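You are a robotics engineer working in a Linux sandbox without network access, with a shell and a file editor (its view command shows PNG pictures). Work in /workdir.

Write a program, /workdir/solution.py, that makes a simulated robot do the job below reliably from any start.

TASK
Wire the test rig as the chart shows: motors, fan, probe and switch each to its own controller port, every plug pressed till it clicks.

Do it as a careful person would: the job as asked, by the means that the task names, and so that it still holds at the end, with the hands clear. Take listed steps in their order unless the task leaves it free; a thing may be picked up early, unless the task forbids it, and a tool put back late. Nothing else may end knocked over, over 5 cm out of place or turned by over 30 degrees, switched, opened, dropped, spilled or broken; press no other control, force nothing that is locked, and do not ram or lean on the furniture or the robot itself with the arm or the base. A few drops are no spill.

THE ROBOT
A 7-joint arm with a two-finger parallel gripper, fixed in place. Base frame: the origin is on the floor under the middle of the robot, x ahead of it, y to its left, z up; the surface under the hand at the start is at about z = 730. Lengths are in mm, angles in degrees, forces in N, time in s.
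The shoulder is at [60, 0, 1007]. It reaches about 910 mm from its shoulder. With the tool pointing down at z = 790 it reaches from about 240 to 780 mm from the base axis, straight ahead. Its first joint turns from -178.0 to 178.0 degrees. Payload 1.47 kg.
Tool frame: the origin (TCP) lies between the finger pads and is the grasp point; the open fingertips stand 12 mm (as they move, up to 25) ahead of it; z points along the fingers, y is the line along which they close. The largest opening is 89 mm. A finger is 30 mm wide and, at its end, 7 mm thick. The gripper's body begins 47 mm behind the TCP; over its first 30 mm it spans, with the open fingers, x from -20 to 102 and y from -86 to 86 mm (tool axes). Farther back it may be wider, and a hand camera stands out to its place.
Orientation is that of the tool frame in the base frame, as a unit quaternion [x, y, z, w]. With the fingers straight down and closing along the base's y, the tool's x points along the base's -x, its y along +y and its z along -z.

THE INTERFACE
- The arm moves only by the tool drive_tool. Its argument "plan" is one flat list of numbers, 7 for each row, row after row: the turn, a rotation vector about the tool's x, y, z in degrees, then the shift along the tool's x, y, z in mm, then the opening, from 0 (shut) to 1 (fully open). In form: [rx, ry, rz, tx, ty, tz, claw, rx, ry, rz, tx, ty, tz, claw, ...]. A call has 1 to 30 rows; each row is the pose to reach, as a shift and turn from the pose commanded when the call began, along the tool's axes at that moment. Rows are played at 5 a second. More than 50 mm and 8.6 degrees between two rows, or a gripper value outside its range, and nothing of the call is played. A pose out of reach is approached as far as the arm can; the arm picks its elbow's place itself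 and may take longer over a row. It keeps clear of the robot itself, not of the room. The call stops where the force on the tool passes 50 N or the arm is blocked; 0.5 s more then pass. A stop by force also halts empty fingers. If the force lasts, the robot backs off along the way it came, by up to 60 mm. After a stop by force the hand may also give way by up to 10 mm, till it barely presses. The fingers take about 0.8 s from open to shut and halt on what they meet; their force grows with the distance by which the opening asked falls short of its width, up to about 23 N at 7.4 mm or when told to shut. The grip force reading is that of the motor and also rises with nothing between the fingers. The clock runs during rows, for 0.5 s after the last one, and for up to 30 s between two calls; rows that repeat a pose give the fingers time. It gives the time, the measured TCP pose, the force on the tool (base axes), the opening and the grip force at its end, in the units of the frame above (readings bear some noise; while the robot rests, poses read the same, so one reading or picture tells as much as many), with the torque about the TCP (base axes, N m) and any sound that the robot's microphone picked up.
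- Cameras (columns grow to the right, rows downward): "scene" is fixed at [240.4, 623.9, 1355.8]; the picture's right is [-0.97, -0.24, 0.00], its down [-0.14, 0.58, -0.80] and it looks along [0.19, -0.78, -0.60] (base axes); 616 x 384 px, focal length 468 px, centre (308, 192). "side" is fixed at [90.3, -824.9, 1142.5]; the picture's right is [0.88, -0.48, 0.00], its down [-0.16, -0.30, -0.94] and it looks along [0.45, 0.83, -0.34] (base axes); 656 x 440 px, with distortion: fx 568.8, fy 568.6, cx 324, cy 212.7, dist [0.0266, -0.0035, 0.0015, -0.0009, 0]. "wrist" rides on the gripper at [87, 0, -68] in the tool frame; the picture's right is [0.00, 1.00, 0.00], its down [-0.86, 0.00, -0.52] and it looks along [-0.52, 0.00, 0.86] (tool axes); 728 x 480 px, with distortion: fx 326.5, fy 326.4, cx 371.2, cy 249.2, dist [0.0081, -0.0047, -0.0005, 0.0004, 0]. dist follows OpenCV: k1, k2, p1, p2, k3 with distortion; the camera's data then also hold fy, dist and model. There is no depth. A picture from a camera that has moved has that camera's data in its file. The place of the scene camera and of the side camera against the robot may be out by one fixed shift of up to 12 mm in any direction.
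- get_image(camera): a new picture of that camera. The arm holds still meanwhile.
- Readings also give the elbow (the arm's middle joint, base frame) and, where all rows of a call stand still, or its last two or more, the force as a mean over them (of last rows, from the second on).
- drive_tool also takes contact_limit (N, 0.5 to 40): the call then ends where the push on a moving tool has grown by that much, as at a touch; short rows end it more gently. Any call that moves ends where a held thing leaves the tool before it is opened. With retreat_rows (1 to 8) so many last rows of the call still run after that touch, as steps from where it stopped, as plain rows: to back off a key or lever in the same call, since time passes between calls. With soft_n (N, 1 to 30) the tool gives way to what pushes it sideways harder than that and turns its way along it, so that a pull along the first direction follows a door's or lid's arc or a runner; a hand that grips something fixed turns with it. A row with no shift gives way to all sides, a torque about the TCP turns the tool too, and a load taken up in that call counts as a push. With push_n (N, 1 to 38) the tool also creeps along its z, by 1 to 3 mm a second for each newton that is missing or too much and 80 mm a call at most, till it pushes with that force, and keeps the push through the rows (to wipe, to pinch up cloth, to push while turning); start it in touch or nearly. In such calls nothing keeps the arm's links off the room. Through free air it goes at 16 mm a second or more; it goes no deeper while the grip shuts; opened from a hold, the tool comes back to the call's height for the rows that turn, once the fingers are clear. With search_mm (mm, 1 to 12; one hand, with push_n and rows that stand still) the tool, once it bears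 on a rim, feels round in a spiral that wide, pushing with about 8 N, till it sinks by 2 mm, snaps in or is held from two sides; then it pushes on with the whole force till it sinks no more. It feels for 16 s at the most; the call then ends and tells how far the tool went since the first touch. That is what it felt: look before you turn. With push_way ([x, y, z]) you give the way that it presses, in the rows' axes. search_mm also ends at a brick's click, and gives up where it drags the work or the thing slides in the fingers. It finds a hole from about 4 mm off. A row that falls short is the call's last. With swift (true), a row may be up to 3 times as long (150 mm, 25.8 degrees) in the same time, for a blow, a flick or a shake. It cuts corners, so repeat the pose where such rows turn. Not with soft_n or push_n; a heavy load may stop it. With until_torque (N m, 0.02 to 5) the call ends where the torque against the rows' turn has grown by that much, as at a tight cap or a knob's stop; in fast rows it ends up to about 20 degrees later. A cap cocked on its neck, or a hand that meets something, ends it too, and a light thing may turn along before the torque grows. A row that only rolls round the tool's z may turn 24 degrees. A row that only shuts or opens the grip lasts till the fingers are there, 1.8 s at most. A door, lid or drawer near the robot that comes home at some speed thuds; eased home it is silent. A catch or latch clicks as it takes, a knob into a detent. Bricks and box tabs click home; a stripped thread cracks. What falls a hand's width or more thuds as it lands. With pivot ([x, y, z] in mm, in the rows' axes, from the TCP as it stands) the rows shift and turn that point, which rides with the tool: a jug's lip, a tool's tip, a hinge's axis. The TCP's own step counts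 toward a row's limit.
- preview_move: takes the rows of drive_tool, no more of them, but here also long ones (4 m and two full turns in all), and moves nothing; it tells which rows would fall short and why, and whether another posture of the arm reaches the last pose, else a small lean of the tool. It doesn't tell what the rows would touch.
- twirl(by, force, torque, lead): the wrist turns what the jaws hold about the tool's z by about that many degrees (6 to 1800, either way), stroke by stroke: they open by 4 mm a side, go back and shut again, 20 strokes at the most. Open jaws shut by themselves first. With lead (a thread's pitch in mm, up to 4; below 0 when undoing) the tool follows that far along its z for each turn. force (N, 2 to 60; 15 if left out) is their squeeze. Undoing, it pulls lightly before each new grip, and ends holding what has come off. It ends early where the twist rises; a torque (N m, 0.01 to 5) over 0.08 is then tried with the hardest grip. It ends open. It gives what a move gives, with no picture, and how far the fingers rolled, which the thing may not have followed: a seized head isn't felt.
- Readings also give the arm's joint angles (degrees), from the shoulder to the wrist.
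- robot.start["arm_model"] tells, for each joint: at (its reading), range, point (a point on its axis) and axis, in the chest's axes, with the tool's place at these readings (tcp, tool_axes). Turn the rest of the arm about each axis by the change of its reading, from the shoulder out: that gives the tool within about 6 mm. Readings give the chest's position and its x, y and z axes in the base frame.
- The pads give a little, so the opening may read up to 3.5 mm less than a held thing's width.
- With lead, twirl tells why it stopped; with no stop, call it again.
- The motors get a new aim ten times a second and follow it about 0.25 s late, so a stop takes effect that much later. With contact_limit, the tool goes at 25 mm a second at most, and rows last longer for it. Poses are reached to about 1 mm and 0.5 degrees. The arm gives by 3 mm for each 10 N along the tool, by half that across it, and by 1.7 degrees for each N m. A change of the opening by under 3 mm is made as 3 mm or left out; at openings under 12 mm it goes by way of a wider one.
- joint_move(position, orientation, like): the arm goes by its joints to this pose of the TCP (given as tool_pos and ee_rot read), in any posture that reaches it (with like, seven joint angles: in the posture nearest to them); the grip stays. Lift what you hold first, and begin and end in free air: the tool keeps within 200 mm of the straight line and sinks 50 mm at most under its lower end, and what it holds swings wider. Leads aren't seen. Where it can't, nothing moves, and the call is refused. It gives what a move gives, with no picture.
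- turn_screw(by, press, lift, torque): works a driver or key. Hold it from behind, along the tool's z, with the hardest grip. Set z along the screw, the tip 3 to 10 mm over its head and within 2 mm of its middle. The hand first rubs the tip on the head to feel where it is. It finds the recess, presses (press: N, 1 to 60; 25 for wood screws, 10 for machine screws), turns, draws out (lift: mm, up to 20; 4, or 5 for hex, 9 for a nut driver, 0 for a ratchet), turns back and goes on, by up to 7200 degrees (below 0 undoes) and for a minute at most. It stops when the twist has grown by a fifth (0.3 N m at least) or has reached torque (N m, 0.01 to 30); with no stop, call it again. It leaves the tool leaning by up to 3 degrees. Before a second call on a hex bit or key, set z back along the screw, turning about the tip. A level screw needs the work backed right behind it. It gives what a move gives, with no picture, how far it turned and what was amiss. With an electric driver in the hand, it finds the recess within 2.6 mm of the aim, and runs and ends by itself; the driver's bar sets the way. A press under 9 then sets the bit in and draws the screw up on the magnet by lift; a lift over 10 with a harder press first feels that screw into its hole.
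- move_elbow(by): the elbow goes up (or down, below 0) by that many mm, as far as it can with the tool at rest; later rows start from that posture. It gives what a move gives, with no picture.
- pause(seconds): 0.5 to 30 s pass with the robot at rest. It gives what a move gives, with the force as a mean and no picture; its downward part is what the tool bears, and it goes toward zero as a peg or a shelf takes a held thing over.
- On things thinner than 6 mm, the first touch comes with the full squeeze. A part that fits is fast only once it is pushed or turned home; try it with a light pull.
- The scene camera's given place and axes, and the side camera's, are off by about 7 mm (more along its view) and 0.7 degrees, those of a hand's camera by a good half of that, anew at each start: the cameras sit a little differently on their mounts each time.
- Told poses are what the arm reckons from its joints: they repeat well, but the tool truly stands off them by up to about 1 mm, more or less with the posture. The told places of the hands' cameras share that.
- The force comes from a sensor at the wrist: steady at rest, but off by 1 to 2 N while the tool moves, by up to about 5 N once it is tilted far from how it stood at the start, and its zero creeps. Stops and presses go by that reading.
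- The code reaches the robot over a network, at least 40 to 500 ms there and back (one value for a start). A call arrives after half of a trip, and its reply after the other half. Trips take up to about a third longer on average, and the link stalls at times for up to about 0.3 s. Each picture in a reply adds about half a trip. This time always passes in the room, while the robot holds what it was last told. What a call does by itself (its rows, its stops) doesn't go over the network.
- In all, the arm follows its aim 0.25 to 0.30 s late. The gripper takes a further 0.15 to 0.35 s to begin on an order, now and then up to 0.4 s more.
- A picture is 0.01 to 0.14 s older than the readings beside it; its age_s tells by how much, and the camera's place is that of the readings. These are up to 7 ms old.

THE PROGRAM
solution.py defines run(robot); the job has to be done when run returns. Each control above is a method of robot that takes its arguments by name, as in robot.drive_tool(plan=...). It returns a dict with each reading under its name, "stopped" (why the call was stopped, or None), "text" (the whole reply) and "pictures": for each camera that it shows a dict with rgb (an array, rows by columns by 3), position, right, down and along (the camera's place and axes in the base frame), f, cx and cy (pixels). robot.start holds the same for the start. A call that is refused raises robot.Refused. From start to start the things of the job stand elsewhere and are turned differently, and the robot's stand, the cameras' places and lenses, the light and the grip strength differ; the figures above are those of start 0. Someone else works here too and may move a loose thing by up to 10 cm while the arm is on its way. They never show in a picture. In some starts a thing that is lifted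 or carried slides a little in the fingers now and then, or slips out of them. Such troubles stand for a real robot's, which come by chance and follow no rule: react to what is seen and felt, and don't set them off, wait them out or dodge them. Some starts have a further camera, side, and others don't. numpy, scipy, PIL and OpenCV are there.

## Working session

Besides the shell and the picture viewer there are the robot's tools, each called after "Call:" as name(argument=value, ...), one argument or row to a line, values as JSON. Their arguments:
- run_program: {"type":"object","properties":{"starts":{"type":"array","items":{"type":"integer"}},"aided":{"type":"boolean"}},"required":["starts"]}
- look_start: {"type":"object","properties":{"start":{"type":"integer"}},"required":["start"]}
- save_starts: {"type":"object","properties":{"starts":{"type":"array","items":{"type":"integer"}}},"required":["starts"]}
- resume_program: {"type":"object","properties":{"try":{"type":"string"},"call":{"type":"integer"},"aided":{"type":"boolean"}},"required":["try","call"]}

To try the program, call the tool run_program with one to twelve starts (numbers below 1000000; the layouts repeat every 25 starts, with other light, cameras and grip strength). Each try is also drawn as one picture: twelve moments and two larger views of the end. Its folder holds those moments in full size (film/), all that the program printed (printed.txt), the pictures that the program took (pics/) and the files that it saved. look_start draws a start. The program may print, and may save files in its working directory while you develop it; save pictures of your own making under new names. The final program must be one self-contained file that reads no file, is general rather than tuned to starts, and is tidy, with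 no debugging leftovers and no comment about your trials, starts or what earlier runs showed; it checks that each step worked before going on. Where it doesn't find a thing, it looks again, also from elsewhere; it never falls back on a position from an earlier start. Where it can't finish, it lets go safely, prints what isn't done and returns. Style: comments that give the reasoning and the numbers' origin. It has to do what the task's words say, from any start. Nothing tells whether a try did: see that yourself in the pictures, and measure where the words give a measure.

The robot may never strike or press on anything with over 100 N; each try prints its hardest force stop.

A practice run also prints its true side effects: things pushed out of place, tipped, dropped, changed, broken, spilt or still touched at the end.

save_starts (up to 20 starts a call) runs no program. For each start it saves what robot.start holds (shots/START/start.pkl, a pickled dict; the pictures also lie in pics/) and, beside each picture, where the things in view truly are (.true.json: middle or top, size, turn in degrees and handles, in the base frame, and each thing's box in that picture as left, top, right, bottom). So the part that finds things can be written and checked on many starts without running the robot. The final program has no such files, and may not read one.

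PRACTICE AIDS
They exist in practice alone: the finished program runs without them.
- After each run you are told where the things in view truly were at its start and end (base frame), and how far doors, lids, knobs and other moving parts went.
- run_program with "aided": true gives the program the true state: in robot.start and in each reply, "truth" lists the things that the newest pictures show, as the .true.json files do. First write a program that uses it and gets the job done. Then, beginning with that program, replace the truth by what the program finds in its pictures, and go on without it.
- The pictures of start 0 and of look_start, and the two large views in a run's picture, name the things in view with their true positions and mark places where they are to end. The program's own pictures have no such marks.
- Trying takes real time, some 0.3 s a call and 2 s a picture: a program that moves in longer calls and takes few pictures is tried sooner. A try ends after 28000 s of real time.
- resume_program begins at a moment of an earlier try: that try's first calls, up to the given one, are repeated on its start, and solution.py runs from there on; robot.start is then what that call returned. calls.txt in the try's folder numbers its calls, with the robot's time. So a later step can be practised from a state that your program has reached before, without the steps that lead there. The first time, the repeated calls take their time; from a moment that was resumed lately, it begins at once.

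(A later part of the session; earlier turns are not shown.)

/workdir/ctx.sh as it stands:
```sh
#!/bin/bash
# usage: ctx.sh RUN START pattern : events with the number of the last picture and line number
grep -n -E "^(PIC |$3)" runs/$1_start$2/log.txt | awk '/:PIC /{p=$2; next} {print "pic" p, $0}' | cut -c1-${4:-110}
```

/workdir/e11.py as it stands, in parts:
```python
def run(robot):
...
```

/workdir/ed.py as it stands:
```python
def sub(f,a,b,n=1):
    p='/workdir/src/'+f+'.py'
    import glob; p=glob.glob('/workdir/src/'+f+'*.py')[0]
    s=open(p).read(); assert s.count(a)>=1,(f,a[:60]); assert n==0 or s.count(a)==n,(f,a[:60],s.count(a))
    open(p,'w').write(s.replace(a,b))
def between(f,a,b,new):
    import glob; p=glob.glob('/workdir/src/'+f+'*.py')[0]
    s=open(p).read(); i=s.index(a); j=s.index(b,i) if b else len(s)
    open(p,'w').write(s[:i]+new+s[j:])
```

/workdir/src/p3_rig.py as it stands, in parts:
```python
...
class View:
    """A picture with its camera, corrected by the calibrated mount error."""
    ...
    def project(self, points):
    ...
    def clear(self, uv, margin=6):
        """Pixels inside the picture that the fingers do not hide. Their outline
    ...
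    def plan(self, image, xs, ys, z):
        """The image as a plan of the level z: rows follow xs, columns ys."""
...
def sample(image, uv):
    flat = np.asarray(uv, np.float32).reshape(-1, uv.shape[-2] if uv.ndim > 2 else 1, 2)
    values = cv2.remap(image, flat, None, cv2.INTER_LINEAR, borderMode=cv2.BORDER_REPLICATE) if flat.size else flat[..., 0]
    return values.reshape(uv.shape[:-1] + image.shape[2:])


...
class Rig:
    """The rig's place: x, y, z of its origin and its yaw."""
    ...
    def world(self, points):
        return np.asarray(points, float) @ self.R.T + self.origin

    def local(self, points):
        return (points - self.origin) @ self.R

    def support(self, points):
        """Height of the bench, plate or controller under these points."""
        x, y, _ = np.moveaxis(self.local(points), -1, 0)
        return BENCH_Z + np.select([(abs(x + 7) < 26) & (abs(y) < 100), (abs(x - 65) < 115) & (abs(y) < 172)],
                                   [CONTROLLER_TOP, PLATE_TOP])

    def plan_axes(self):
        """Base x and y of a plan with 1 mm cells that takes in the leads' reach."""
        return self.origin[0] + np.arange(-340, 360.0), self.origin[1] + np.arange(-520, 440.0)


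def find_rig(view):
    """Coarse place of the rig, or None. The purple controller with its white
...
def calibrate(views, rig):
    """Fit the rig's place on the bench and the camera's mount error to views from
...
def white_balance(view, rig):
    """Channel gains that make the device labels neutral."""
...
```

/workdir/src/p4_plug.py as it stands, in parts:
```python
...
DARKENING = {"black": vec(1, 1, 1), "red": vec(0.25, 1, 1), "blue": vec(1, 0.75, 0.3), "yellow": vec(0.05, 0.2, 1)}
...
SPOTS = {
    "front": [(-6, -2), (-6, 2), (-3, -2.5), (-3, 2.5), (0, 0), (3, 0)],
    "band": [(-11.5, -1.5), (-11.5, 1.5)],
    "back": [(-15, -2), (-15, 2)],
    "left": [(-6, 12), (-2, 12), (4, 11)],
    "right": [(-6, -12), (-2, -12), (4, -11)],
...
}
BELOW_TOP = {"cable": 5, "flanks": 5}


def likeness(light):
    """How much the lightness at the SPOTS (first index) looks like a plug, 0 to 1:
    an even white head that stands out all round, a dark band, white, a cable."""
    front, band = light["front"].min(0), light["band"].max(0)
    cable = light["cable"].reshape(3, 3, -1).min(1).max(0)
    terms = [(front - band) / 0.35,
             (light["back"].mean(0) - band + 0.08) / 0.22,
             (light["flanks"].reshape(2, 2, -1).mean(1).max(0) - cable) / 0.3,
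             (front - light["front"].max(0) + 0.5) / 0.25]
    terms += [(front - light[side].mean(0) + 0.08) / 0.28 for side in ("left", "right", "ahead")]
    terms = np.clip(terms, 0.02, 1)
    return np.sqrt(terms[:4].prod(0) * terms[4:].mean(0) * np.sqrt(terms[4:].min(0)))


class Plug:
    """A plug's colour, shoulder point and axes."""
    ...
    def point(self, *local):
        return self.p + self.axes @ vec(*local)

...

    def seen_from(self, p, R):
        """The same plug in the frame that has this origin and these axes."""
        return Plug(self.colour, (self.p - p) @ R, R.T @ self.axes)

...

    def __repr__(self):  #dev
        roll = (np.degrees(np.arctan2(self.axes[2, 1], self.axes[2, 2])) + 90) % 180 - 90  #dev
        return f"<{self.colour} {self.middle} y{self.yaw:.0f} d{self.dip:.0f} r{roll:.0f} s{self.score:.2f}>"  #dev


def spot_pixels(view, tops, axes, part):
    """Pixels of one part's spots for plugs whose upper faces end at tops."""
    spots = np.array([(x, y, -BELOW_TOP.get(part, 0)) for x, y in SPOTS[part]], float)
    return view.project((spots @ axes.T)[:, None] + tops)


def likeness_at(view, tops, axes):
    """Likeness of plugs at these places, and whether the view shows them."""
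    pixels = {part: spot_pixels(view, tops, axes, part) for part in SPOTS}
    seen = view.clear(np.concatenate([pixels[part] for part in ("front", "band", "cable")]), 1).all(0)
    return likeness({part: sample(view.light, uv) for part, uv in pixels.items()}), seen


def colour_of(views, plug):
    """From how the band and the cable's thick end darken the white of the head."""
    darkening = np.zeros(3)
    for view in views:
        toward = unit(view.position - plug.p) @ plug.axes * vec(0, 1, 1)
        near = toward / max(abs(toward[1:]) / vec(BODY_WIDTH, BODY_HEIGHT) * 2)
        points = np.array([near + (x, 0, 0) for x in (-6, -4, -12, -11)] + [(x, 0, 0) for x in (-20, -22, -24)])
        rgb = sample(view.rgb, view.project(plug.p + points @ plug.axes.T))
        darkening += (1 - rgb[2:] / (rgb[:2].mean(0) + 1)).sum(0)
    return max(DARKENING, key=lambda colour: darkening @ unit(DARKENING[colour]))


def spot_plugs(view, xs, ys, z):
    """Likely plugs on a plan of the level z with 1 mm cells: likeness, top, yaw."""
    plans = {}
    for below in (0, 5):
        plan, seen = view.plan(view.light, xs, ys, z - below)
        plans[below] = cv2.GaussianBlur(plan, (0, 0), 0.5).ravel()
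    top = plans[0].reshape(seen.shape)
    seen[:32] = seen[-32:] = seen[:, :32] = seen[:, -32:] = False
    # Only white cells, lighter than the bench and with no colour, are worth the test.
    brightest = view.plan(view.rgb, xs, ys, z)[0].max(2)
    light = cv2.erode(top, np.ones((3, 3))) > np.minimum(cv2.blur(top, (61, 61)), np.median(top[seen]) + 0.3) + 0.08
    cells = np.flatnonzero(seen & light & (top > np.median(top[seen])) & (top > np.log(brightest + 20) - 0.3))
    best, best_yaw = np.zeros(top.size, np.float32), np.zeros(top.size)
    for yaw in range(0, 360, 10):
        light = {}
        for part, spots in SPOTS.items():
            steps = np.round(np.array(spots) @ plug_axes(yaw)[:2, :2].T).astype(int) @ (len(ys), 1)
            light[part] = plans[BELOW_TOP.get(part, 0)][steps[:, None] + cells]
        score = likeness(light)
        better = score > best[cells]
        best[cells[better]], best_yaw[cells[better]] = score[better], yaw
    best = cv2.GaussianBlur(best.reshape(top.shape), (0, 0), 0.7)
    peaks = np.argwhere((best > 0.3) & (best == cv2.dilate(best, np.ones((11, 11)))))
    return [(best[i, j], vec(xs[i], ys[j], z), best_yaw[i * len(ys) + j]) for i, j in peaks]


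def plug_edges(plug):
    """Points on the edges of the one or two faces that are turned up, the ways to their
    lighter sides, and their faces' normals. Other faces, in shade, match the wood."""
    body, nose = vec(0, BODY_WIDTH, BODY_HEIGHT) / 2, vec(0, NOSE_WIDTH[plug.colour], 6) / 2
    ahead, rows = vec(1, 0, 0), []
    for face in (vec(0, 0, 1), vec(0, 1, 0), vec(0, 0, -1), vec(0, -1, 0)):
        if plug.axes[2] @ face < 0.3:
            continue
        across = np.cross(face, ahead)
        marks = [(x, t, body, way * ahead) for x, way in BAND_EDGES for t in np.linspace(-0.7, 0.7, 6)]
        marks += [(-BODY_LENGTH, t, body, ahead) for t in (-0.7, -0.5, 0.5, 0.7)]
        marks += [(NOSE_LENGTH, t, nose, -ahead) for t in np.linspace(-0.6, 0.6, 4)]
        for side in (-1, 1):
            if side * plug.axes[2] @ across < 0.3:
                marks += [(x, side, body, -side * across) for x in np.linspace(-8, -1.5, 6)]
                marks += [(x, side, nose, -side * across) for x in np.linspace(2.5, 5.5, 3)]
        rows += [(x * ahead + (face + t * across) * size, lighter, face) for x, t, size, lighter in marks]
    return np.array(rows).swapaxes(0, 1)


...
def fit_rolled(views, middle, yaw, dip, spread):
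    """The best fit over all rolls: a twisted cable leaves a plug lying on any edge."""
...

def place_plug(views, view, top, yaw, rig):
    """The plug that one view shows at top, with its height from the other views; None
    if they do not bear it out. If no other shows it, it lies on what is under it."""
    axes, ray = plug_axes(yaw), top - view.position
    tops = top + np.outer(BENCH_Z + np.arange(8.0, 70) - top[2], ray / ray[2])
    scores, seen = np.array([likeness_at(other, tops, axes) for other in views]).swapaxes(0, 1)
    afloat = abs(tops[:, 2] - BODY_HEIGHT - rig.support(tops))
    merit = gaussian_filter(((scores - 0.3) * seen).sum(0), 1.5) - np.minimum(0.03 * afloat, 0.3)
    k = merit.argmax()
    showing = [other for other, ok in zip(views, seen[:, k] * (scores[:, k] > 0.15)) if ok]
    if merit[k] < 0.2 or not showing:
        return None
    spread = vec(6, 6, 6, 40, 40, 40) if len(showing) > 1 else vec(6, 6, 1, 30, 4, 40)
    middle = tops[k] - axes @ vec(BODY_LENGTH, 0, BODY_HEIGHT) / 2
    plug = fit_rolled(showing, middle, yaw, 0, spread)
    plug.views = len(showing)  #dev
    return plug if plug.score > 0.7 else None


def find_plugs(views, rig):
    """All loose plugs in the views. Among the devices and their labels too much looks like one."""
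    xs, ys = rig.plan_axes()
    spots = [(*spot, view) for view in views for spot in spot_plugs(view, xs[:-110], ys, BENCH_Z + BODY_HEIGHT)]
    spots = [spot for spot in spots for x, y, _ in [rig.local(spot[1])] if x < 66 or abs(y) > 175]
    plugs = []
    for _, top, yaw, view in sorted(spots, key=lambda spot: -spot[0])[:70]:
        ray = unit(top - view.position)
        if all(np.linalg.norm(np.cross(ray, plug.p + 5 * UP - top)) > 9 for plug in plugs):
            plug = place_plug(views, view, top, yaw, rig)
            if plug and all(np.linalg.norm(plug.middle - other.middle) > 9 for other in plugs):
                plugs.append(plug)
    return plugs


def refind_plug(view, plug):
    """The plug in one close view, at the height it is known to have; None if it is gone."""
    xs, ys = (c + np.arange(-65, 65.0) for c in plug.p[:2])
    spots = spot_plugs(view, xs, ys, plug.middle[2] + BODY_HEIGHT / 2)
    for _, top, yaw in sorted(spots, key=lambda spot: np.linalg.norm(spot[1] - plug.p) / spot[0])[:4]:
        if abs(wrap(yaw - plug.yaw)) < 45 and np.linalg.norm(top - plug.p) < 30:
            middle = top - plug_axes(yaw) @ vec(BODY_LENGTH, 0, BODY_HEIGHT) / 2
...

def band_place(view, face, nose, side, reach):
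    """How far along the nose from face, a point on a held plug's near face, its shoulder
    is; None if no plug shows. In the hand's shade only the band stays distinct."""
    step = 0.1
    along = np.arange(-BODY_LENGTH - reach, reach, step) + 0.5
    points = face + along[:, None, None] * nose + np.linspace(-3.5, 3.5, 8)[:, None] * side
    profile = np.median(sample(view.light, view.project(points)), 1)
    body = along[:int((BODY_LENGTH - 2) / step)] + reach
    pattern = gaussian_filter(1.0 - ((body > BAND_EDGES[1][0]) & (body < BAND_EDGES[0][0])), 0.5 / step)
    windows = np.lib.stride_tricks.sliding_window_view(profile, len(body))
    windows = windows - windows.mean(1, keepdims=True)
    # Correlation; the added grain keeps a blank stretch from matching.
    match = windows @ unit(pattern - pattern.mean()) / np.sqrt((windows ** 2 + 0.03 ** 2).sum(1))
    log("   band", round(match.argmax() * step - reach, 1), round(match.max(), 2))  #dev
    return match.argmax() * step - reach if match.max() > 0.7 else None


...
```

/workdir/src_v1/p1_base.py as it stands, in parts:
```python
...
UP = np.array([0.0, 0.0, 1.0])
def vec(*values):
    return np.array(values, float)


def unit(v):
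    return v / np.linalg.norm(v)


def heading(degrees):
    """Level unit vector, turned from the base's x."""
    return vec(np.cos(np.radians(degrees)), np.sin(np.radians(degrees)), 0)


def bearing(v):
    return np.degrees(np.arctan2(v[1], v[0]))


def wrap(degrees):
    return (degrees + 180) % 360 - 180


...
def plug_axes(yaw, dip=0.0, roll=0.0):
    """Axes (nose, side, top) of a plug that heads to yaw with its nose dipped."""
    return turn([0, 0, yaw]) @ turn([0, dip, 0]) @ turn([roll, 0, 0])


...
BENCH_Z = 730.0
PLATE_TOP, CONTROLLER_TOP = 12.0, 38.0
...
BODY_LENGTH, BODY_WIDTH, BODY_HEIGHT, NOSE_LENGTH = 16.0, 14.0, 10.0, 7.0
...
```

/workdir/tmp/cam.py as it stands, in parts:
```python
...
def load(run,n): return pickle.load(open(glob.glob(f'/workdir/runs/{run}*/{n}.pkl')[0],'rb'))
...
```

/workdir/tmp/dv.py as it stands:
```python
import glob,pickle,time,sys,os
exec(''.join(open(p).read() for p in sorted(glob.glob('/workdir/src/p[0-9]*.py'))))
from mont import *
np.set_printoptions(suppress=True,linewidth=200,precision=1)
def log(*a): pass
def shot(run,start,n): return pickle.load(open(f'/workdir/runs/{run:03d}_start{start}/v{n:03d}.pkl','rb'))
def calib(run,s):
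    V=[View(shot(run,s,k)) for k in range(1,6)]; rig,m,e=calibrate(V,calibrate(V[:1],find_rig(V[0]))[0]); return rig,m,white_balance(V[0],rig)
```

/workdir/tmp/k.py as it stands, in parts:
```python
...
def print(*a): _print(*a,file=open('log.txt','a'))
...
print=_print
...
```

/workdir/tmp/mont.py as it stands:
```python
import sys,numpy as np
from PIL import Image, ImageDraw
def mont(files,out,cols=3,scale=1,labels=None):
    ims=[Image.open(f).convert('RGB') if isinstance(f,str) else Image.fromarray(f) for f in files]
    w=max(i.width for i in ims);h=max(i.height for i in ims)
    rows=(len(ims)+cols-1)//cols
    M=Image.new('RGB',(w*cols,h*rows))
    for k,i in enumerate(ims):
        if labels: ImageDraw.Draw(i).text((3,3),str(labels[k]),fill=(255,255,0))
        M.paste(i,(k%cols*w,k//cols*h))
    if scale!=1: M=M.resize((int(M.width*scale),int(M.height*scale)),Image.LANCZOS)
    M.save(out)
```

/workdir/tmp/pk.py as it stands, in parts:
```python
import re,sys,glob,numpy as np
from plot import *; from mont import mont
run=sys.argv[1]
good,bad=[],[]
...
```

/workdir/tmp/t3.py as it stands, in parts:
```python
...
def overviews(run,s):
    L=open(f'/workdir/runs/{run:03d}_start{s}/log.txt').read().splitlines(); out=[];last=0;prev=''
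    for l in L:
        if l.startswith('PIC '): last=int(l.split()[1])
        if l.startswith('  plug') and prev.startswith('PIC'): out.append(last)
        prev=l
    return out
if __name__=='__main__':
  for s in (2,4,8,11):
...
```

```bash
cd /workdir; rm -rf src_v2; cp -r src src_v2; cat > x.py <<'E'
from ed import *
between('p4','    def seen_from(self, p, R):','    def __repr__','')
sub('p4','''def spot_plugs(view, xs, ys, z):
    """Likely plugs on a plan of the level z with 1 mm cells: likeness, top, yaw."""''','''def spot_plugs(view, xs, ys, z):
    """Likely plugs on a plan of the level z with 1 mm cells: likeness, top, yaw.
    One that tilts away from the camera looks shorter."""''')
sub('p4','''    for yaw in range(0, 360, 10):
        light = {}
        for part, spots in SPOTS.items():
            steps = np.round(np.array(spots) @ plug_axes(yaw)[:2, :2].T).astype(int) @ (len(ys), 1)
            light[part] = plans[BELOW_TOP.get(part, 0)][steps[:, None] + cells]
        score = likeness(light)
''','''    for length, yaw in product((1, 0.75), range(0, 360, 10)):
        light = {}
        for part, spots in SPOTS.items():
            steps = np.round(spots * vec(length, 1) @ plug_axes(yaw)[:2, :2].T).astype(int) @ (len(ys), 1)
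            light[part] = plans[BELOW_TOP.get(part, 0)][steps[:, None] + cells]
        score = likeness(light) * (0.6 + 0.4 * length)
''')
sub('p1','import re\n','import re\nfrom itertools import islice, product\n')
sub('p4','''    ahead, rows = vec(1, 0, 0), []
''','''    ahead, up, rows = vec(1, 0, 0), unit(plug.axes[2] * (0, 1, 1) + 1e-6), []
''')
sub('p4','if plug.axes[2] @ face < 0.3:','if up @ face < 0.3:')
sub('p4','if side * plug.axes[2] @ across < 0.3:','if side * up @ across < 0.3:')
between('p4','def place_plug(','def band_place(','''def place_plug(views, view, top, yaw, rig):
    """The plug that one view shows at top, with its height and dip from the other views;
    None if they do not bear it out. If no other shows it, it lies on what is under it."""
    ray = unit(top - view.position)
    tops = top + np.outer(BENCH_Z + np.arange(8.0, 110) - top[2], ray / ray[2])
    afloat = np.minimum(0.03 * abs(tops[:, 2] - BODY_HEIGHT - rig.support(tops)), 0.3)
    options = []
    for slope in (0, 0.4, -0.4, 0.9, 1.8):
        # All these directions look the same in the first view.
        guess = Plug(None, top, plug_axes(yaw))
        nose = unit(guess.axes[:, 0] + slope * ray)
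        axes = plug_axes(bearing(nose), -np.degrees(np.arcsin(nose[2])))
        scores, seen = np.array([likeness_at(other, tops, axes) for other in views]).swapaxes(0, 1)
        merit = gaussian_filter((np.maximum(scores - 0.3, -0.15) * seen).sum(0), 1.5) - afloat - 0.15 * (slope != 0)
        k = merit.argmax()
        showing = [other for other, ok in zip(views, seen[:, k] * (scores[:, k] > 0.15)) if ok]
        options.append((merit[k], Plug(None, tops[k] - axes[:, 2] * BODY_HEIGHT / 2, axes), showing))
    merit, guess, showing = max(options, key=lambda option: option[0])
    if merit < 0.2 or not showing:
        return None
    spread = vec(6, 6, 6, 40, 40, 40) if len(showing) > 1 else vec(6, 6, 1, 30, 4, 40)
    plug = fit_rolled(showing, guess.middle, guess.yaw, guess.dip, spread)
    plug.views = len(showing)  #dev
    # Among the devices and their labels much looks like a plug.
    if among_devices(rig, plug.middle):
        return plug if plug.score > 0.8 and len(showing) > 1 else None
    return plug if plug.score > 0.7 else None


def among_devices(rig, p):
    x, y, _ = rig.local(p)
    return x > 66 and abs(y) < 175


def find_plugs(views, rig, filled, xs, ys, z):
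    """The loose plugs that show on this part of the plan of the level z."""
    spots = [(*spot, view) for view in views for spot in spot_plugs(view, xs, ys, z)]
    standing = [Plug(None, rig.world(socket), plug_axes(0, 90)) for socket in filled]
    plugs = []
    for _, top, yaw, view in sorted(spots, key=lambda spot: among_devices(rig, spot[1]) - spot[0])[:12 * len(views) + 30]:
        ray = unit(top - view.position)
        if all(np.linalg.norm(np.cross(ray, plug.p + 5 * UP - top)) > 9 for plug in plugs):
            plug = place_plug(views, view, top, yaw, rig)
            if plug and all(np.linalg.norm(plug.middle - other.middle) > 10 for other in plugs + standing):
                plugs.append(plug)
    return plugs


def refind_plug(view, plug):
    """The plug in one close view, at the height it is known to have; None if it is gone."""
    xs, ys = (c + np.arange(-65, 65.0) for c in plug.p[:2])
    spots = [spot for spot in spot_plugs(view, xs, ys, plug.p[2] + BODY_HEIGHT / 2)
             if abs(wrap(spot[2] - plug.yaw)) < 45 and np.linalg.norm(spot[1] - plug.p) < 30]
    spots.sort(key=lambda spot: np.linalg.norm(spot[1] - plug.p) / spot[0])
    guesses = [Plug(None, top - BODY_HEIGHT / 2 * UP, plug_axes(yaw, plug.dip)) for _, top, yaw in spots[:3]]
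    for guess in guesses + [plug]:
        found = fit_rolled([view], guess.middle, guess.yaw, plug.dip, vec(6, 6, 0.3, 30, 3, 40))
        log("  refind", found, (found.middle - plug.middle) @ plug_axes(plug.yaw))  #dev
        if found.colour == plug.colour and found.score > 0.55:
            return found
    return None


''')
sub('p4','''        guess = Plug(None, top, plug_axes(yaw))
        nose = unit(guess.axes[:, 0] + slope * ray)
''','''        nose = unit(heading(yaw) + slope * ray)
''')
E
python x.py; cd tmp; cat > t17.py <<'E'
from dv import *
from multiprocessing import Pool
def calib6(run,s):
    V=[View(shot(run,s,k)) for k in range(1,7)]; rig,m,e=calibrate(V,calibrate(V[:1],find_rig(V[0]))[0]); return rig,m,white_balance(V[0],rig)
def overviews(run,s):
    """last picture, filled sockets, SEEN string"""
    L=open(f'/workdir/runs/{run:03d}_start{s}/log.txt').read().splitlines(); out=[];last=0;filled=[];first=0
    for l in L:
        if l.startswith('PIC '): last=int(l.split()[1])
        if l.startswith('SEATED'): filled=filled+[eval(l[7:l.index(')')+1])]
        if l.startswith('SEEN'): out.append((last,filled,l[5:]))
    return out
S=(2,3,4,6,8,11)
if not os.path.exists('cal17.pkl'):
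    C={s:calib6(17,s) for s in S}; pickle.dump({s:(np.r_[r.origin,r.yaw],m,g) for s,(r,m,g) in C.items()},open('cal17.pkl','wb'))
C={s:(Rig(*r),m,g) for s,(r,m,g) in pickle.load(open('cal17.pkl','rb')).items()}
def one(a):
    s,(last,filled,seen)=a
    rig,m,g=C[s]
    V=[View(shot(17,s,n),m,g) for n in range(last-4,last+1)]
    xs,ys=rig.plan_axes()
    t=time.time();P=find_plugs(V,rig,filled,xs[:-110],ys,740)
    return s,last,len(filled),seen,''.join(sorted(p.colour[2] for p in P)),time.time()-t,[(p.colour,p.p,p.axes,p.score,p.views) for p in P],filled
if __name__=='__main__':
    jobs=[(s,o) for s in S for o in overviews(17,s)]
    res=Pool(os.cpu_count()).map(one,jobs); pickle.dump(res,open('res17.pkl','wb'))
    print(os.cpu_count(),len(res),'time',np.mean([r[5] for r in res]))
    old=new=0
    for s,last,nf,seen,now,t,P,_ in res:
        old+=len(seen)==12-nf; new+=len(now)==12-nf
        if len(now)!=12-nf or len(seen)!=12-nf: print(s,last,12-nf,seen,'->',now,'' if len(now)==12-nf else '   <<<')
    print(old,new)
E
OMP_NUM_THREADS=1 OPENBLAS_NUM_THREADS=1 timeout 570 python t17.py
```

```text
(no output)
```

```bash
cd /workdir/tmp; nproc; free -g | head -2; ls -la cal17.pkl; pkill -f t17.py; cat > t18.py <<'E'
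from t17 import *
import cProfile
print([len(overviews(17,s)) for s in S])
o=overviews(17,8)[0]
cProfile.run('r=one((8,o))','prof'); print(r[:6])
import pstats; pstats.Stats('prof').sort_stats('cumtime').print_stats(14)
E
OMP_NUM_THREADS=1 timeout 300 python t18.py | cut -c1-140
```

```text
2
               total        used        free      shared  buff/cache   available
Mem:               3           0           3           0           0           3
-rw-r--r-- 1 agent agent 1272 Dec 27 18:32 cal17.pkl
[34, 39, 21, 21, 44, 26]
(8, 11, 0, 'aaaaaaddlluu', 'aaaaaaddlluu', 8.71875786781311)
Sun Dec 27 18:42:28 2026    prof

         1781744 function calls in 9.110 seconds

   Ordered by: cumulative time
   List reduced from 239 to 14 due to restriction <14>

   ncalls  tottime  percall  cumtime  percall filename:lineno(function)
        1    0.000    0.000    9.110    9.110 {built-in method builtins.exec}
        1    0.000    0.000    9.110    9.110 <string>:1(<module>)
        1    0.000    0.000    9.109    9.109 /workdir/tmp/t17.py:17(one)
        1    0.006    0.006    8.719    8.719 <string>:707(find_plugs)
       66    0.032    0.000    5.920    0.090 <string>:674(place_plug)
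       29    0.002    0.000    3.079    0.106 <string>:661(fit_rolled)
       83    0.050    0.001    3.033    0.037 <string>:630(fit_plug)
    31906    1.931    0.000    2.871    0.000 <string>:267(project)
        5    1.243    0.249    2.724    0.545 <string>:583(spot_plugs)
     1650    0.056    0.000    2.682    0.002 <string>:564(likeness_at)
      249    0.142    0.001    2.014    0.008 <string>:339(robust_fit)
    13200    0.262    0.000    1.758    0.000 <string>:558(spot_pixels)
     5312    0.167    0.000    1.520    0.000 <string>:650(errors)
     2010    0.262    0.000    1.196    0.001 <string>:518(likeness)
```

```bash
cd /workdir; cat > x.py <<'E'
from ed import *
between('p4','def spot_pixels(','def colour_of(','''def likeness_at(view, tops, axes):
    """Likeness of plugs whose upper faces end at tops, and whether the view shows them."""
    pixels = view.project((SPOT_POINTS @ axes.T)[:, None] + tops)
    seen = view.clear(pixels[np.r_[PARTS["front"], PARTS["band"], PARTS["cable"]]], 1).all(0)
    return likeness(sample(view.light, pixels)), seen


''')
sub('p4','''BELOW_TOP = {"cable": 5, "flanks": 5}
''','''SPOT_POINTS = np.array([(x, y, -5.0 * (part in ("cable", "flanks"))) for part in SPOTS for x, y in SPOTS[part]])
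PARTS = dict(zip(SPOTS, np.split(np.arange(len(SPOT_POINTS)), np.cumsum([len(spots) for spots in SPOTS.values()]))))
''')
sub('p4','''def likeness(light):
    """How much the lightness at the SPOTS (first index) looks like a plug, 0 to 1:
    an even white head that stands out all round, a dark band, white, a cable."""
''','''def likeness(samples):
    """How much the lightness at the SPOT_POINTS (first index) looks like a plug, 0 to 1:
    an even white head that stands out all round, a dark band, white, a cable."""
    light = {part: samples[index] for part, index in PARTS.items()}
''')
between('p4','    plans = {}\n    for below','    seen[:32]','''    (top, seen), (low, _) = (view.plan(view.light, xs, ys, level) for level in (z, z - BODY_HEIGHT / 2))
    top, low = (cv2.GaussianBlur(plan, (0, 0), 0.5) for plan in (top, low))
    both = np.r_[top.ravel(), low.ravel()]
''')
between('p4','        light = {}\n        for part, spots in SPOTS','        better =','''        steps = np.round(SPOT_POINTS * (length, 1, 1) @ plug_axes(yaw).T).astype(int) @ (len(ys), 1, -top.size // 5)
        score = likeness(both[steps[:, None] + cells]) * (0.6 + 0.4 * length)
''')
sub('p4','''        steps = np.round(SPOT_POINTS * (length, 1, 1) @ plug_axes(yaw).T).astype(int) @ (len(ys), 1, -top.size // 5)
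''','''        x, y, below = np.round(SPOT_POINTS * (length, 1, 1) @ plug_axes(yaw).T).astype(int).T
        steps = x * len(ys) + y + top.size * (below < 0)
''')
sub('p4','np.arange(8.0, 110) - top[2]','np.arange(8.5, 110, 1.5) - top[2]')
sub('p4','* seen).sum(0), 1.5)','* seen).sum(0), 1)')
sub('p4','''def find_plugs(views, rig, filled, xs, ys, z):
    """The loose plugs that show on this part of the plan of the level z."""
    spots = [(*spot, view) for view in views for spot in spot_plugs(view, xs, ys, z)]
''','''def find_plugs(views, rig, filled, xs, ys, z, everywhere=True):
    """The loose plugs that show on this part of the plan of the level z."""
    spots = [(*spot, view) for view in views for spot in spot_plugs(view, xs, ys, z)
             if everywhere or not among_devices(rig, spot[1])]
''')
E
python x.py; cd tmp; sed -i 's/xs\[:-110\],ys,740)/xs[:-110],ys,740,False)/' t17.py; OMP_NUM_THREADS=1 timeout 300 python t18.py | cut -c1-140 | head -20
python - <<'E'
import re
s=open('t17.py').read()
s=s.replace("jobs=[(s,o) for s in S for o in overviews(17,s)]","jobs=[(s,o) for s in S for k,o in enumerate(overviews(17,s)) if k%3==0]")
open('t17.py','w').write(s)
E
OMP_NUM_THREADS=1 OPENBLAS_NUM_THREADS=1 timeout 500 python t17.py
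```

```text
[34, 39, 21, 21, 44, 26]
(8, 11, 0, 'aaaaaaddlluu', 'aaaaaaddlluu', 7.699631929397583)
Sun Dec 27 18:42:52 2026    prof

         1390559 function calls in 8.068 seconds

   Ordered by: cumulative time
   List reduced from 240 to 14 due to restriction <14>

   ncalls  tottime  percall  cumtime  percall filename:lineno(function)
        1    0.000    0.000    8.068    8.068 {built-in method builtins.exec}
        1    0.000    0.000    8.068    8.068 <string>:1(<module>)
        1    0.000    0.000    8.067    8.067 /workdir/tmp/t17.py:17(one)
        1    0.009    0.009    7.700    7.700 <string>:699(find_plugs)
       67    0.029    0.000    4.563    0.068 <string>:666(place_plug)
       30    0.002    0.000    3.145    0.105 <string>:653(fit_rolled)
       81    0.051    0.001    3.095    0.038 <string>:622(fit_plug)
        5    1.286    0.257    3.054    0.611 <string>:579(spot_plugs)
      243    0.142    0.001    2.058    0.008 <string>:339(robust_fit)
    20576    1.198    0.000    1.839    0.000 <string>:267(project)multiprocessing.pool.RemoteTraceback: 
"""
Traceback (most recent call last):
  File "/workdir/tmp/t17.py", line 22, in one
    t=time.time();P=find_plugs(V,rig,filled,xs[:-110],ys,740,False)
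                    ~~~~~~~~~~^^^^^^^^^^^^^^^^^^^^^^^^^^^^^^^^^^^^^
  File "<string>", line 708, in find_plugs
  File "<string>", line 686, in place_plug
  File "<string>", line 657, in fit_rolled
  File "<string>", line 638, in fit_plug
  File "<string>", line 322, in edges
  File "<string>", line 319, in slope
  File "<string>", line 334, in sample
ValueError: cannot reshape array of size 0 into shape (0,2)
"""

The above exception was the direct cause of the following exception:

Traceback (most recent call last):
  File "/workdir/tmp/t17.py", line 26, in <module>
    res=Pool(os.cpu_count()).map(one,jobs); pickle.dump(res,open('res17.pkl','wb'))
ValueError: cannot reshape array of size 0 into shape (0,2)
```

```bash
cd /workdir; cat > x.py <<'E'
from ed import *
between('p3','def sample(image, uv):','def robust_fit','''def sample(image, uv):
    shape = uv.shape[:-1] + image.shape[2:]
    if not uv.size:
        return np.zeros(shape)
    flat = np.asarray(uv, np.float32).reshape(-1, uv.shape[-2] if uv.ndim > 2 else 1, 2)
    return cv2.remap(image, flat, None, cv2.INTER_LINEAR, borderMode=cv2.BORDER_REPLICATE).reshape(shape)


''')
E
python x.py; cd tmp; OMP_NUM_THREADS=1 OPENBLAS_NUM_THREADS=1 timeout 550 python t17.py 2>&1 | tail -50
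```

```text
2 63 time 5.177587020964849
2 235 4 aall -> aaall    <<<
3 131 5 aaaaad -> aaaaa 
3 190 4 aaaa -> aaaau    <<<
3 220 4 aaa -> aaaa 
3 260 3 aaad -> aaa 
3 275 3 aa -> aaa 
4 31 11 aaaaaaddllu -> aaaaaaaddllu    <<<
4 125 3 aaa -> aaaa    <<<
6 128 3 aaa -> aaaa    <<<
6 164 3 aaa -> aaaa    <<<
8 45 10 aaaaaadl -> aaaaaadlu    <<<
8 65 10 aaaaaad -> aaaaaadlu    <<<
8 80 10 aaaaaad -> aaaaaaad    <<<
8 106 9 aaaaaadl -> aaaaaadl    <<<
8 121 9 aaaaaal -> aaaaaadlu 
8 137 9 aaaaaad -> aaaaaaal    <<<
8 164 9 aaaaal -> aaaaal    <<<
8 186 8 aaaal -> aaaal    <<<
8 201 8 aaaal -> aaaaal    <<<
8 216 8 aaaadl -> aaaadl    <<<
8 241 7 aaaal -> aaaal    <<<
8 264 6 aaal -> aaal    <<<
8 279 6 aaal -> aaaal    <<<
8 294 6 aaal -> aaal    <<<
11 112 5 aaaaa -> aaaaal    <<<
11 202 2 aa -> aaa    <<<
45 42
```

```bash
cd /workdir/tmp; cat > t19.py <<'E'
from t17 import *
res=pickle.load(open('res17.pkl','rb'))
for s,last,nf,seen,now,t,P,filled in res:
    if len(now)>12-nf or (s,last) in ((8,201),(8,279),(8,121),(8,65)):
        rig=C[s][0]; print(s,last,[ (c[:3],rig.local(q.middle).round().astype(int).tolist(),round(q.yaw),round(q.dip),round(float(sc),2),v) for c,p,a,sc,v in P for q in [Plug(c,p,a)] if sc<0.9 or v<2 or abs(q.middle[2]-735)>3])
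E
python t19.py
```

```text
2 235 [('yel', [-56, 184, 5], 87, 1, 0.92, 1), ('bla', [-63, 204, 6], -125, 13, 0.84, 2), ('bla', [-6, 103, 22], 106, 34, 0.79, 1)]
3 190 [('bla', [-36, -177, 5], -136, 3, 0.84, 1), ('blu', [-4, -28, 46], -79, 21, 0.76, 1)]
4 31 [('bla', [-37, -227, 5], 179, 0, 1.0, 1), ('blu', [-96, 181, 7], 114, 17, 0.86, 3), ('bla', [-22, 58, 40], -84, -21, 0.74, 1)]
4 125 [('bla', [-7, 103, 24], 99, 45, 0.71, 1)]
6 128 [('bla', [-6, 91, 54], 87, 33, 0.71, 1)]
6 164 [('bla', [-22, 70, 45], -101, 19, 0.79, 1)]
8 65 [('bla', [-157, -150, 5], -93, 2, 0.88, 4), ('red', [-119, -317, 4], -82, 2, 0.88, 2), ('blu', [10, -66, 41], 97, 0, 0.74, 1), ('yel', [-203, -243, 9], -160, 18, 0.75, 4)]
8 121 [('red', [9, -64, 41], -41, -13, 0.71, 1), ('bla', [-203, 250, 4], 99, 2, 0.89, 2), ('bla', [-130, -148, 5], -105, 3, 0.78, 5), ('yel', [-189, -164, 10], 170, 15, 0.83, 4), ('blu', [-2, -94, 19], -83, 13, 0.71, 1)]
8 201 [('bla', [-8, -183, 13], -120, 13, 0.91, 2), ('bla', [-97, 250, 16], -151, -6, 0.89, 3), ('bla', [6, -68, 42], -26, -1, 0.71, 1), ('bla', [-131, -152, 6], -101, 3, 0.82, 5), ('bla', [2, 186, 9], -144, 23, 0.76, 1), ('yel', [-185, -167, 9], 168, 7, 0.9, 4)]
8 279 [('bla', [5, -183, 5], -121, 3, 0.88, 1), ('bla', [-4, 185, 10], 123, 14, 0.9, 3), ('yel', [-188, -169, 8], 166, 5, 0.87, 3), ('bla', [-123, -59, 9], -150, 15, 0.86, 5), ('bla', [20, -68, 22], 86, 30, 0.76, 1)]
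11 112 [('yel', [-20, -16, 43], -102, 2, 0.71, 1)]
11 202 [('bla', [104, -183, 8], -40, 18, 0.82, 2), ('bla', [17, -58, 42], -178, -2, 0.79, 1)]
```

```bash
cd /workdir; cat > x.py <<'E'
from ed import *
sub('p4','''        options.append((merit[k], Plug(None, tops[k] - axes[:, 2] * BODY_HEIGHT / 2, axes), showing))
    merit, guess, showing = max(options, key=lambda option: option[0])
    if merit < 0.2 or not showing:
        return None
''','''        if merit[k] > 0.2 and len(showing) > (slope != 0):
            options.append((merit[k], Plug(None, tops[k] - axes[:, 2] * BODY_HEIGHT / 2, axes), showing))
    if not options:
        return None
    _, guess, showing = max(options, key=lambda option: option[0])
''')
between('p4','    # Among the devices and their labels much','def find_plugs','''    # On the controller and among the devices, much looks like a plug from one side.
    sure = len(showing) > 1 or not (among_devices(rig, plug.middle) or rig.support(plug.middle) > BENCH_Z + PLATE_TOP)
    return plug if sure and plug.score > 0.7 + 0.1 * among_devices(rig, plug.middle) else None


def among_devices(rig, p):
    x, y, _ = rig.local(p)
    return x > 66 and abs(y) < 175


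''')
E
python x.py; cd tmp; python -c "
from t17 import *
L=[shot(17,8,n)['rgb'] for n in (61,62,64,65)]
mont(L,'a.png',cols=2)
"; cd ..; ./ctx.sh 017 8 "SEATED|PICK" | head -12
```

```text
pic11 50:PICK <blue [413.7 187.5 734.9] y89 d1 r-1 s0.96> [-84.  259.4   4.7] (0, -80, 40)
pic15 95:SEATED (0, -80, 40) 180 (0, 0) [ 0.6  0.3 -0.6]
pic23 150:PICK <blue [ 295.2 -282.2  737.1] y-131 d0 r-79 s0.89> [-208.  -224.3    7. ] (122, -28, 34)
pic27 205:SEATED (122, -28, 34) -90 (-1.5, 0) [ 0.2 -0.1 -1. ]
pic27 208:PICK <yellow [ 325.6 -334.3  735.6] y-104 d2 r-2 s0.89> [-174.4 -278.     5.4] (0, -48, 40)
pic36 382:PICK <yellow [370.4  82.2 734.4] y90 d2 r-0 s0.92> [-127.4  154.2    4.1] (0, -48, 40)
pic80 996:PICK <red [ 377.6 -381.5  734.2] y-91 d-0 r-17 s0.80> [-120.5 -325.5    4.2] (0, -16, 40)
pic91 1063:PICK <red [ 309.  -383.3  735.1] y-103 d1 r-2 s0.97> [-190.7 -327.2    5. ] (0, -16, 40)
pic95 1107:SEATED (0, -16, 40) 180 (0, 0) [ 0.5  0.4 -0.6]
pic131 1296:PICK <red [ 307.2 -230.1  736. ] y168 d7 r-51 s0.90> [-198.5 -164.5    5. ] (122, 84, 34)
pic137 1327:PICK <red [ 308.  -228.7  737. ] y169 d7 r-50 s0.90> [-197.7 -163.2    6. ] (122, 84, 34)
pic143 1364:PICK <black [ 368.2 -212.2  735.2] y-105 d3 r-1 s0.73> [-131.7 -156.     4.7] (0, 16, 40)
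```

View /workdir/tmp/a.png

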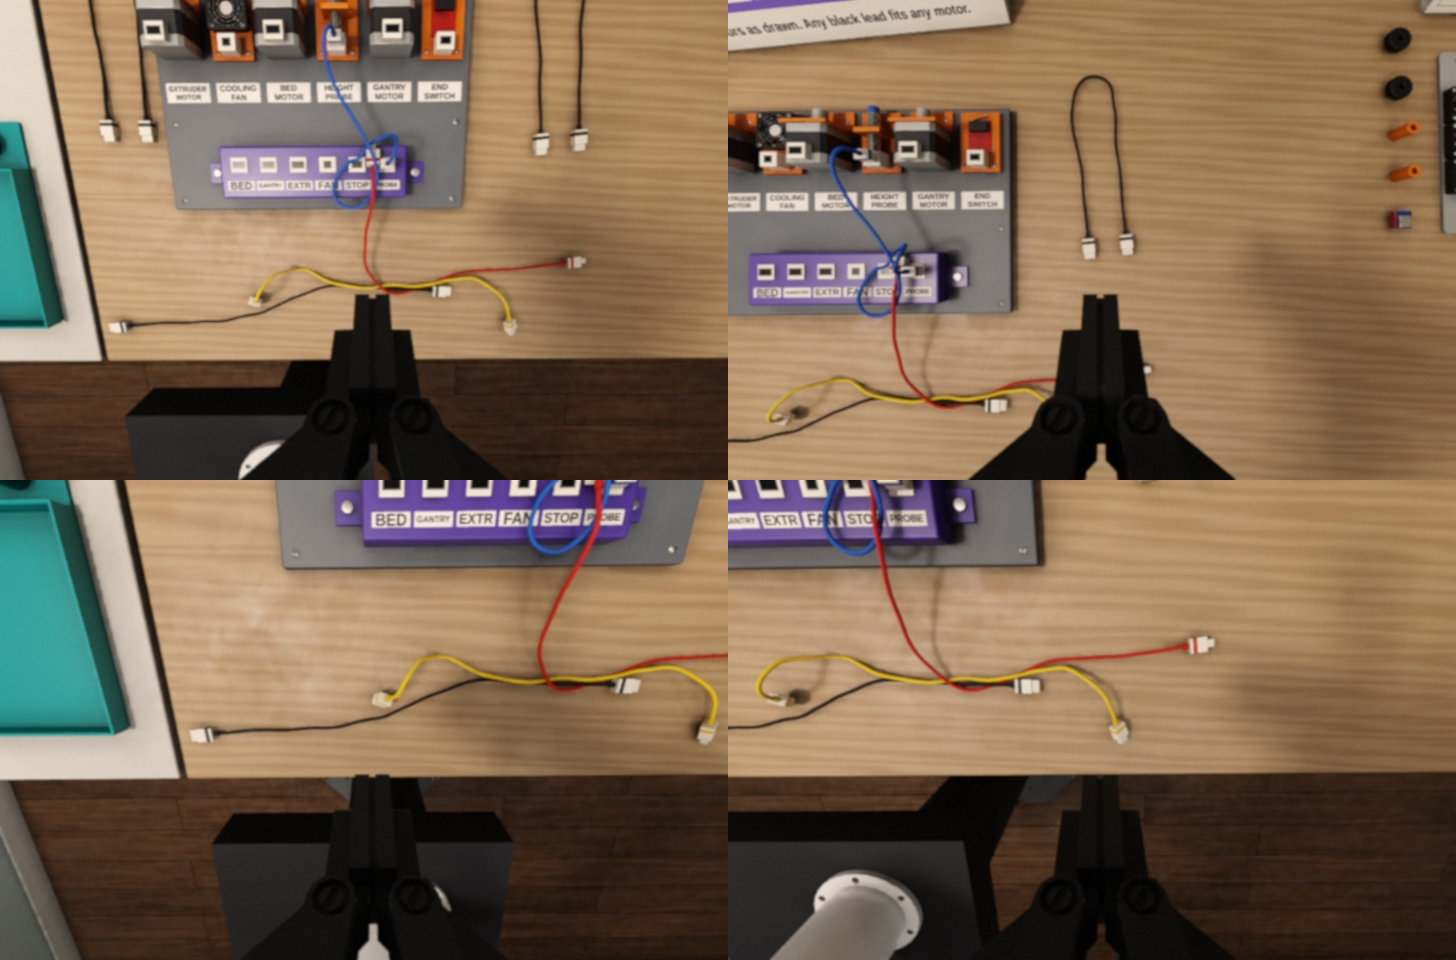

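```bash
cd /workdir/tmp; cat > t20.py <<'E'
from t17 import *
res=pickle.load(open('res17.pkl','rb'))
D=[]
for s,last,nf,seen,now,t,P,filled in res:
    rig,m,g=C[s]; V=[View(shot(17,s,n),m,g) for n in range(last-4,last+1)]
    for c,p,a,sc,v in P:
        plug=Plug(c,p,a)
        if sc<0.8: continue
        for view in V:
            sco,ok=likeness_at(view,plug.point(0,0,0)[None]+5*UP,plug_axes(plug.yaw,plug.dip))
            if not ok[0] or sco[0]<0.15: continue
            toward = unit(view.position - plug.p) @ plug.axes * vec(0, 1, 1)
            near = toward / max(abs(toward[1:]) / vec(BODY_WIDTH, BODY_HEIGHT) * 2)
            side=np.cross(plug.axes[:,0],unit(view.position-plug.p)); side=unit(side)
            pts=[plug.point(*(near+(x,0,0))) for x in (-6,-4,-12,-11)]+[plug.point(x,0,0)+k*side for k in (0,-8,8) for x in (-20,-22,-24)]
            D.append((s,last,c,rig.local(plug.middle),sample(view.rgb,view.project(np.array(pts)))))
pickle.dump(D,open('col.pkl','wb'))
for s in S:
  for c in DARKENING:
    X=np.array([d[4]/d[4][:2].mean(0) for d in D if d[0]==s and d[2]==c])
    if len(X): print(s,c,len(X),np.median(X[:,2:4].mean(1),0).round(2).tolist(),np.median(X[:,4:7].mean(1),0).round(2).tolist(),np.median(X[:,7:].mean(1),0).round(2).tolist())
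E
python t20.py | sed -E 's/([0-9]\.[0-9]{2})[0-9]+/\1/g'
```

```text
2 black 94 [0.23, 0.21, 0.20] [0.15, 0.12, 0.11] [0.68, 0.56, 0.43]
2 red 10 [0.75, 0.28, 0.25] [0.67, 0.15, 0.12] [0.68, 0.56, 0.43]
2 blue 7 [0.37, 0.49, 0.74] [0.20, 0.36, 0.70] [0.44, 0.37, 0.30]
2 yellow 50 [0.94, 0.87, 0.36] [0.93, 0.81, 0.18] [0.60, 0.51, 0.44]
3 black 129 [0.31, 0.31, 0.34] [0.15, 0.15, 0.15] [0.69, 0.61, 0.5]
3 red 19 [0.75, 0.37, 0.38] [0.72, 0.18, 0.17] [0.68, 0.58, 0.47]
3 blue 5 [0.36, 0.54, 0.81] [0.23, 0.37, 0.69] [0.70, 0.62, 0.52]
3 yellow 16 [0.93, 0.87, 0.37] [0.94, 0.82, 0.21] [0.72, 0.62, 0.50]
4 black 67 [0.34, 0.31, 0.30] [0.17, 0.14, 0.11] [0.76, 0.61, 0.46]
4 red 18 [0.82, 0.34, 0.31] [0.76, 0.20, 0.15] [0.72, 0.60, 0.44]
4 blue 8 [0.37, 0.49, 0.77] [0.21, 0.37, 0.69] [0.72, 0.60, 0.47]
4 yellow 12 [0.97, 0.87, 0.43] [0.97, 0.81, 0.18] [0.70, 0.58, 0.46]
6 black 64 [0.30, 0.28, 0.28] [0.12, 0.10, 0.09] [0.67, 0.55, 0.43]
6 red 8 [0.75, 0.34, 0.33] [0.72, 0.18, 0.15] [0.64, 0.54, 0.43]
6 blue 5 [0.37, 0.47, 0.79] [0.21, 0.36, 0.67] [0.68, 0.56, 0.46]
6 yellow 9 [0.93, 0.85, 0.34] [0.93, 0.80, 0.18] [0.68, 0.57, 0.46]
8 black 145 [0.49, 0.47, 0.46] [0.20, 0.17, 0.14] [0.69, 0.57, 0.46]
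8 red 13 [0.80, 0.49, 0.47] [0.68, 0.20, 0.15] [0.60, 0.5, 0.43]
8 blue 5 [0.51, 0.57, 0.82] [0.27, 0.37, 0.66] [0.72, 0.62, 0.51]
8 yellow 23 [0.94, 0.87, 0.54] [0.85, 0.73, 0.20] [0.67, 0.56, 0.43]
11 black 89 [0.41, 0.40, 0.40] [0.18, 0.15, 0.12] [0.68, 0.57, 0.44]
11 red 12 [0.81, 0.47, 0.46] [0.68, 0.20, 0.15] [0.68, 0.58, 0.41]
11 blue 4 [0.50, 0.58, 0.83] [0.23, 0.37, 0.69] [0.70, 0.61, 0.5]
11 yellow 10 [0.95, 0.87, 0.52] [0.82, 0.72, 0.18] [0.62, 0.51, 0.41]
```

```bash
cd /workdir/tmp; cat > t21.py <<'E'
from dv import *
D=pickle.load(open('col.pkl','rb'))
names=['black','red','blue','yellow']
COL=np.array([(0.13,0.12,0.11),(0.72,0.17,0.14),(0.2,0.36,0.7),(0.94,0.81,0.18)])
from collections import Counter
N=Counter();M=[]
for s,last,c,p,rgb in D:
    X=rgb/rgb[:2].mean(0)
    fits=np.zeros(4)
    for seen,back in ((X[2:4].mean(0),np.ones(3)),(X[4:7].mean(0),np.median(X[7:],0))):
        ways=COL-back; fits+=ways@(seen-back)/np.linalg.norm(ways,axis=1)
    old=max(DARKENING,key=lambda k:(1-X[2:7]).sum(0)@unit(DARKENING[k]))
    new=names[fits.argmax()]; o=np.sort(fits); N[c,old,new]+=1
    if new!=c or old!=c: print(s,last,c,old,new,p.round(),round(o[-1]-o[-2],2))
    M.append(o[-1]-o[-2])
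print(N,np.percentile(M,[1,5,50]).round(2).tolist())
E
python t21.py
```

```text
Counter({('black', 'black', 'black'): 588, ('yellow', 'yellow', 'yellow'): 120, ('red', 'red', 'red'): 80, ('blue', 'blue', 'blue'): 34}) [0.14, 0.19, 0.31]
```

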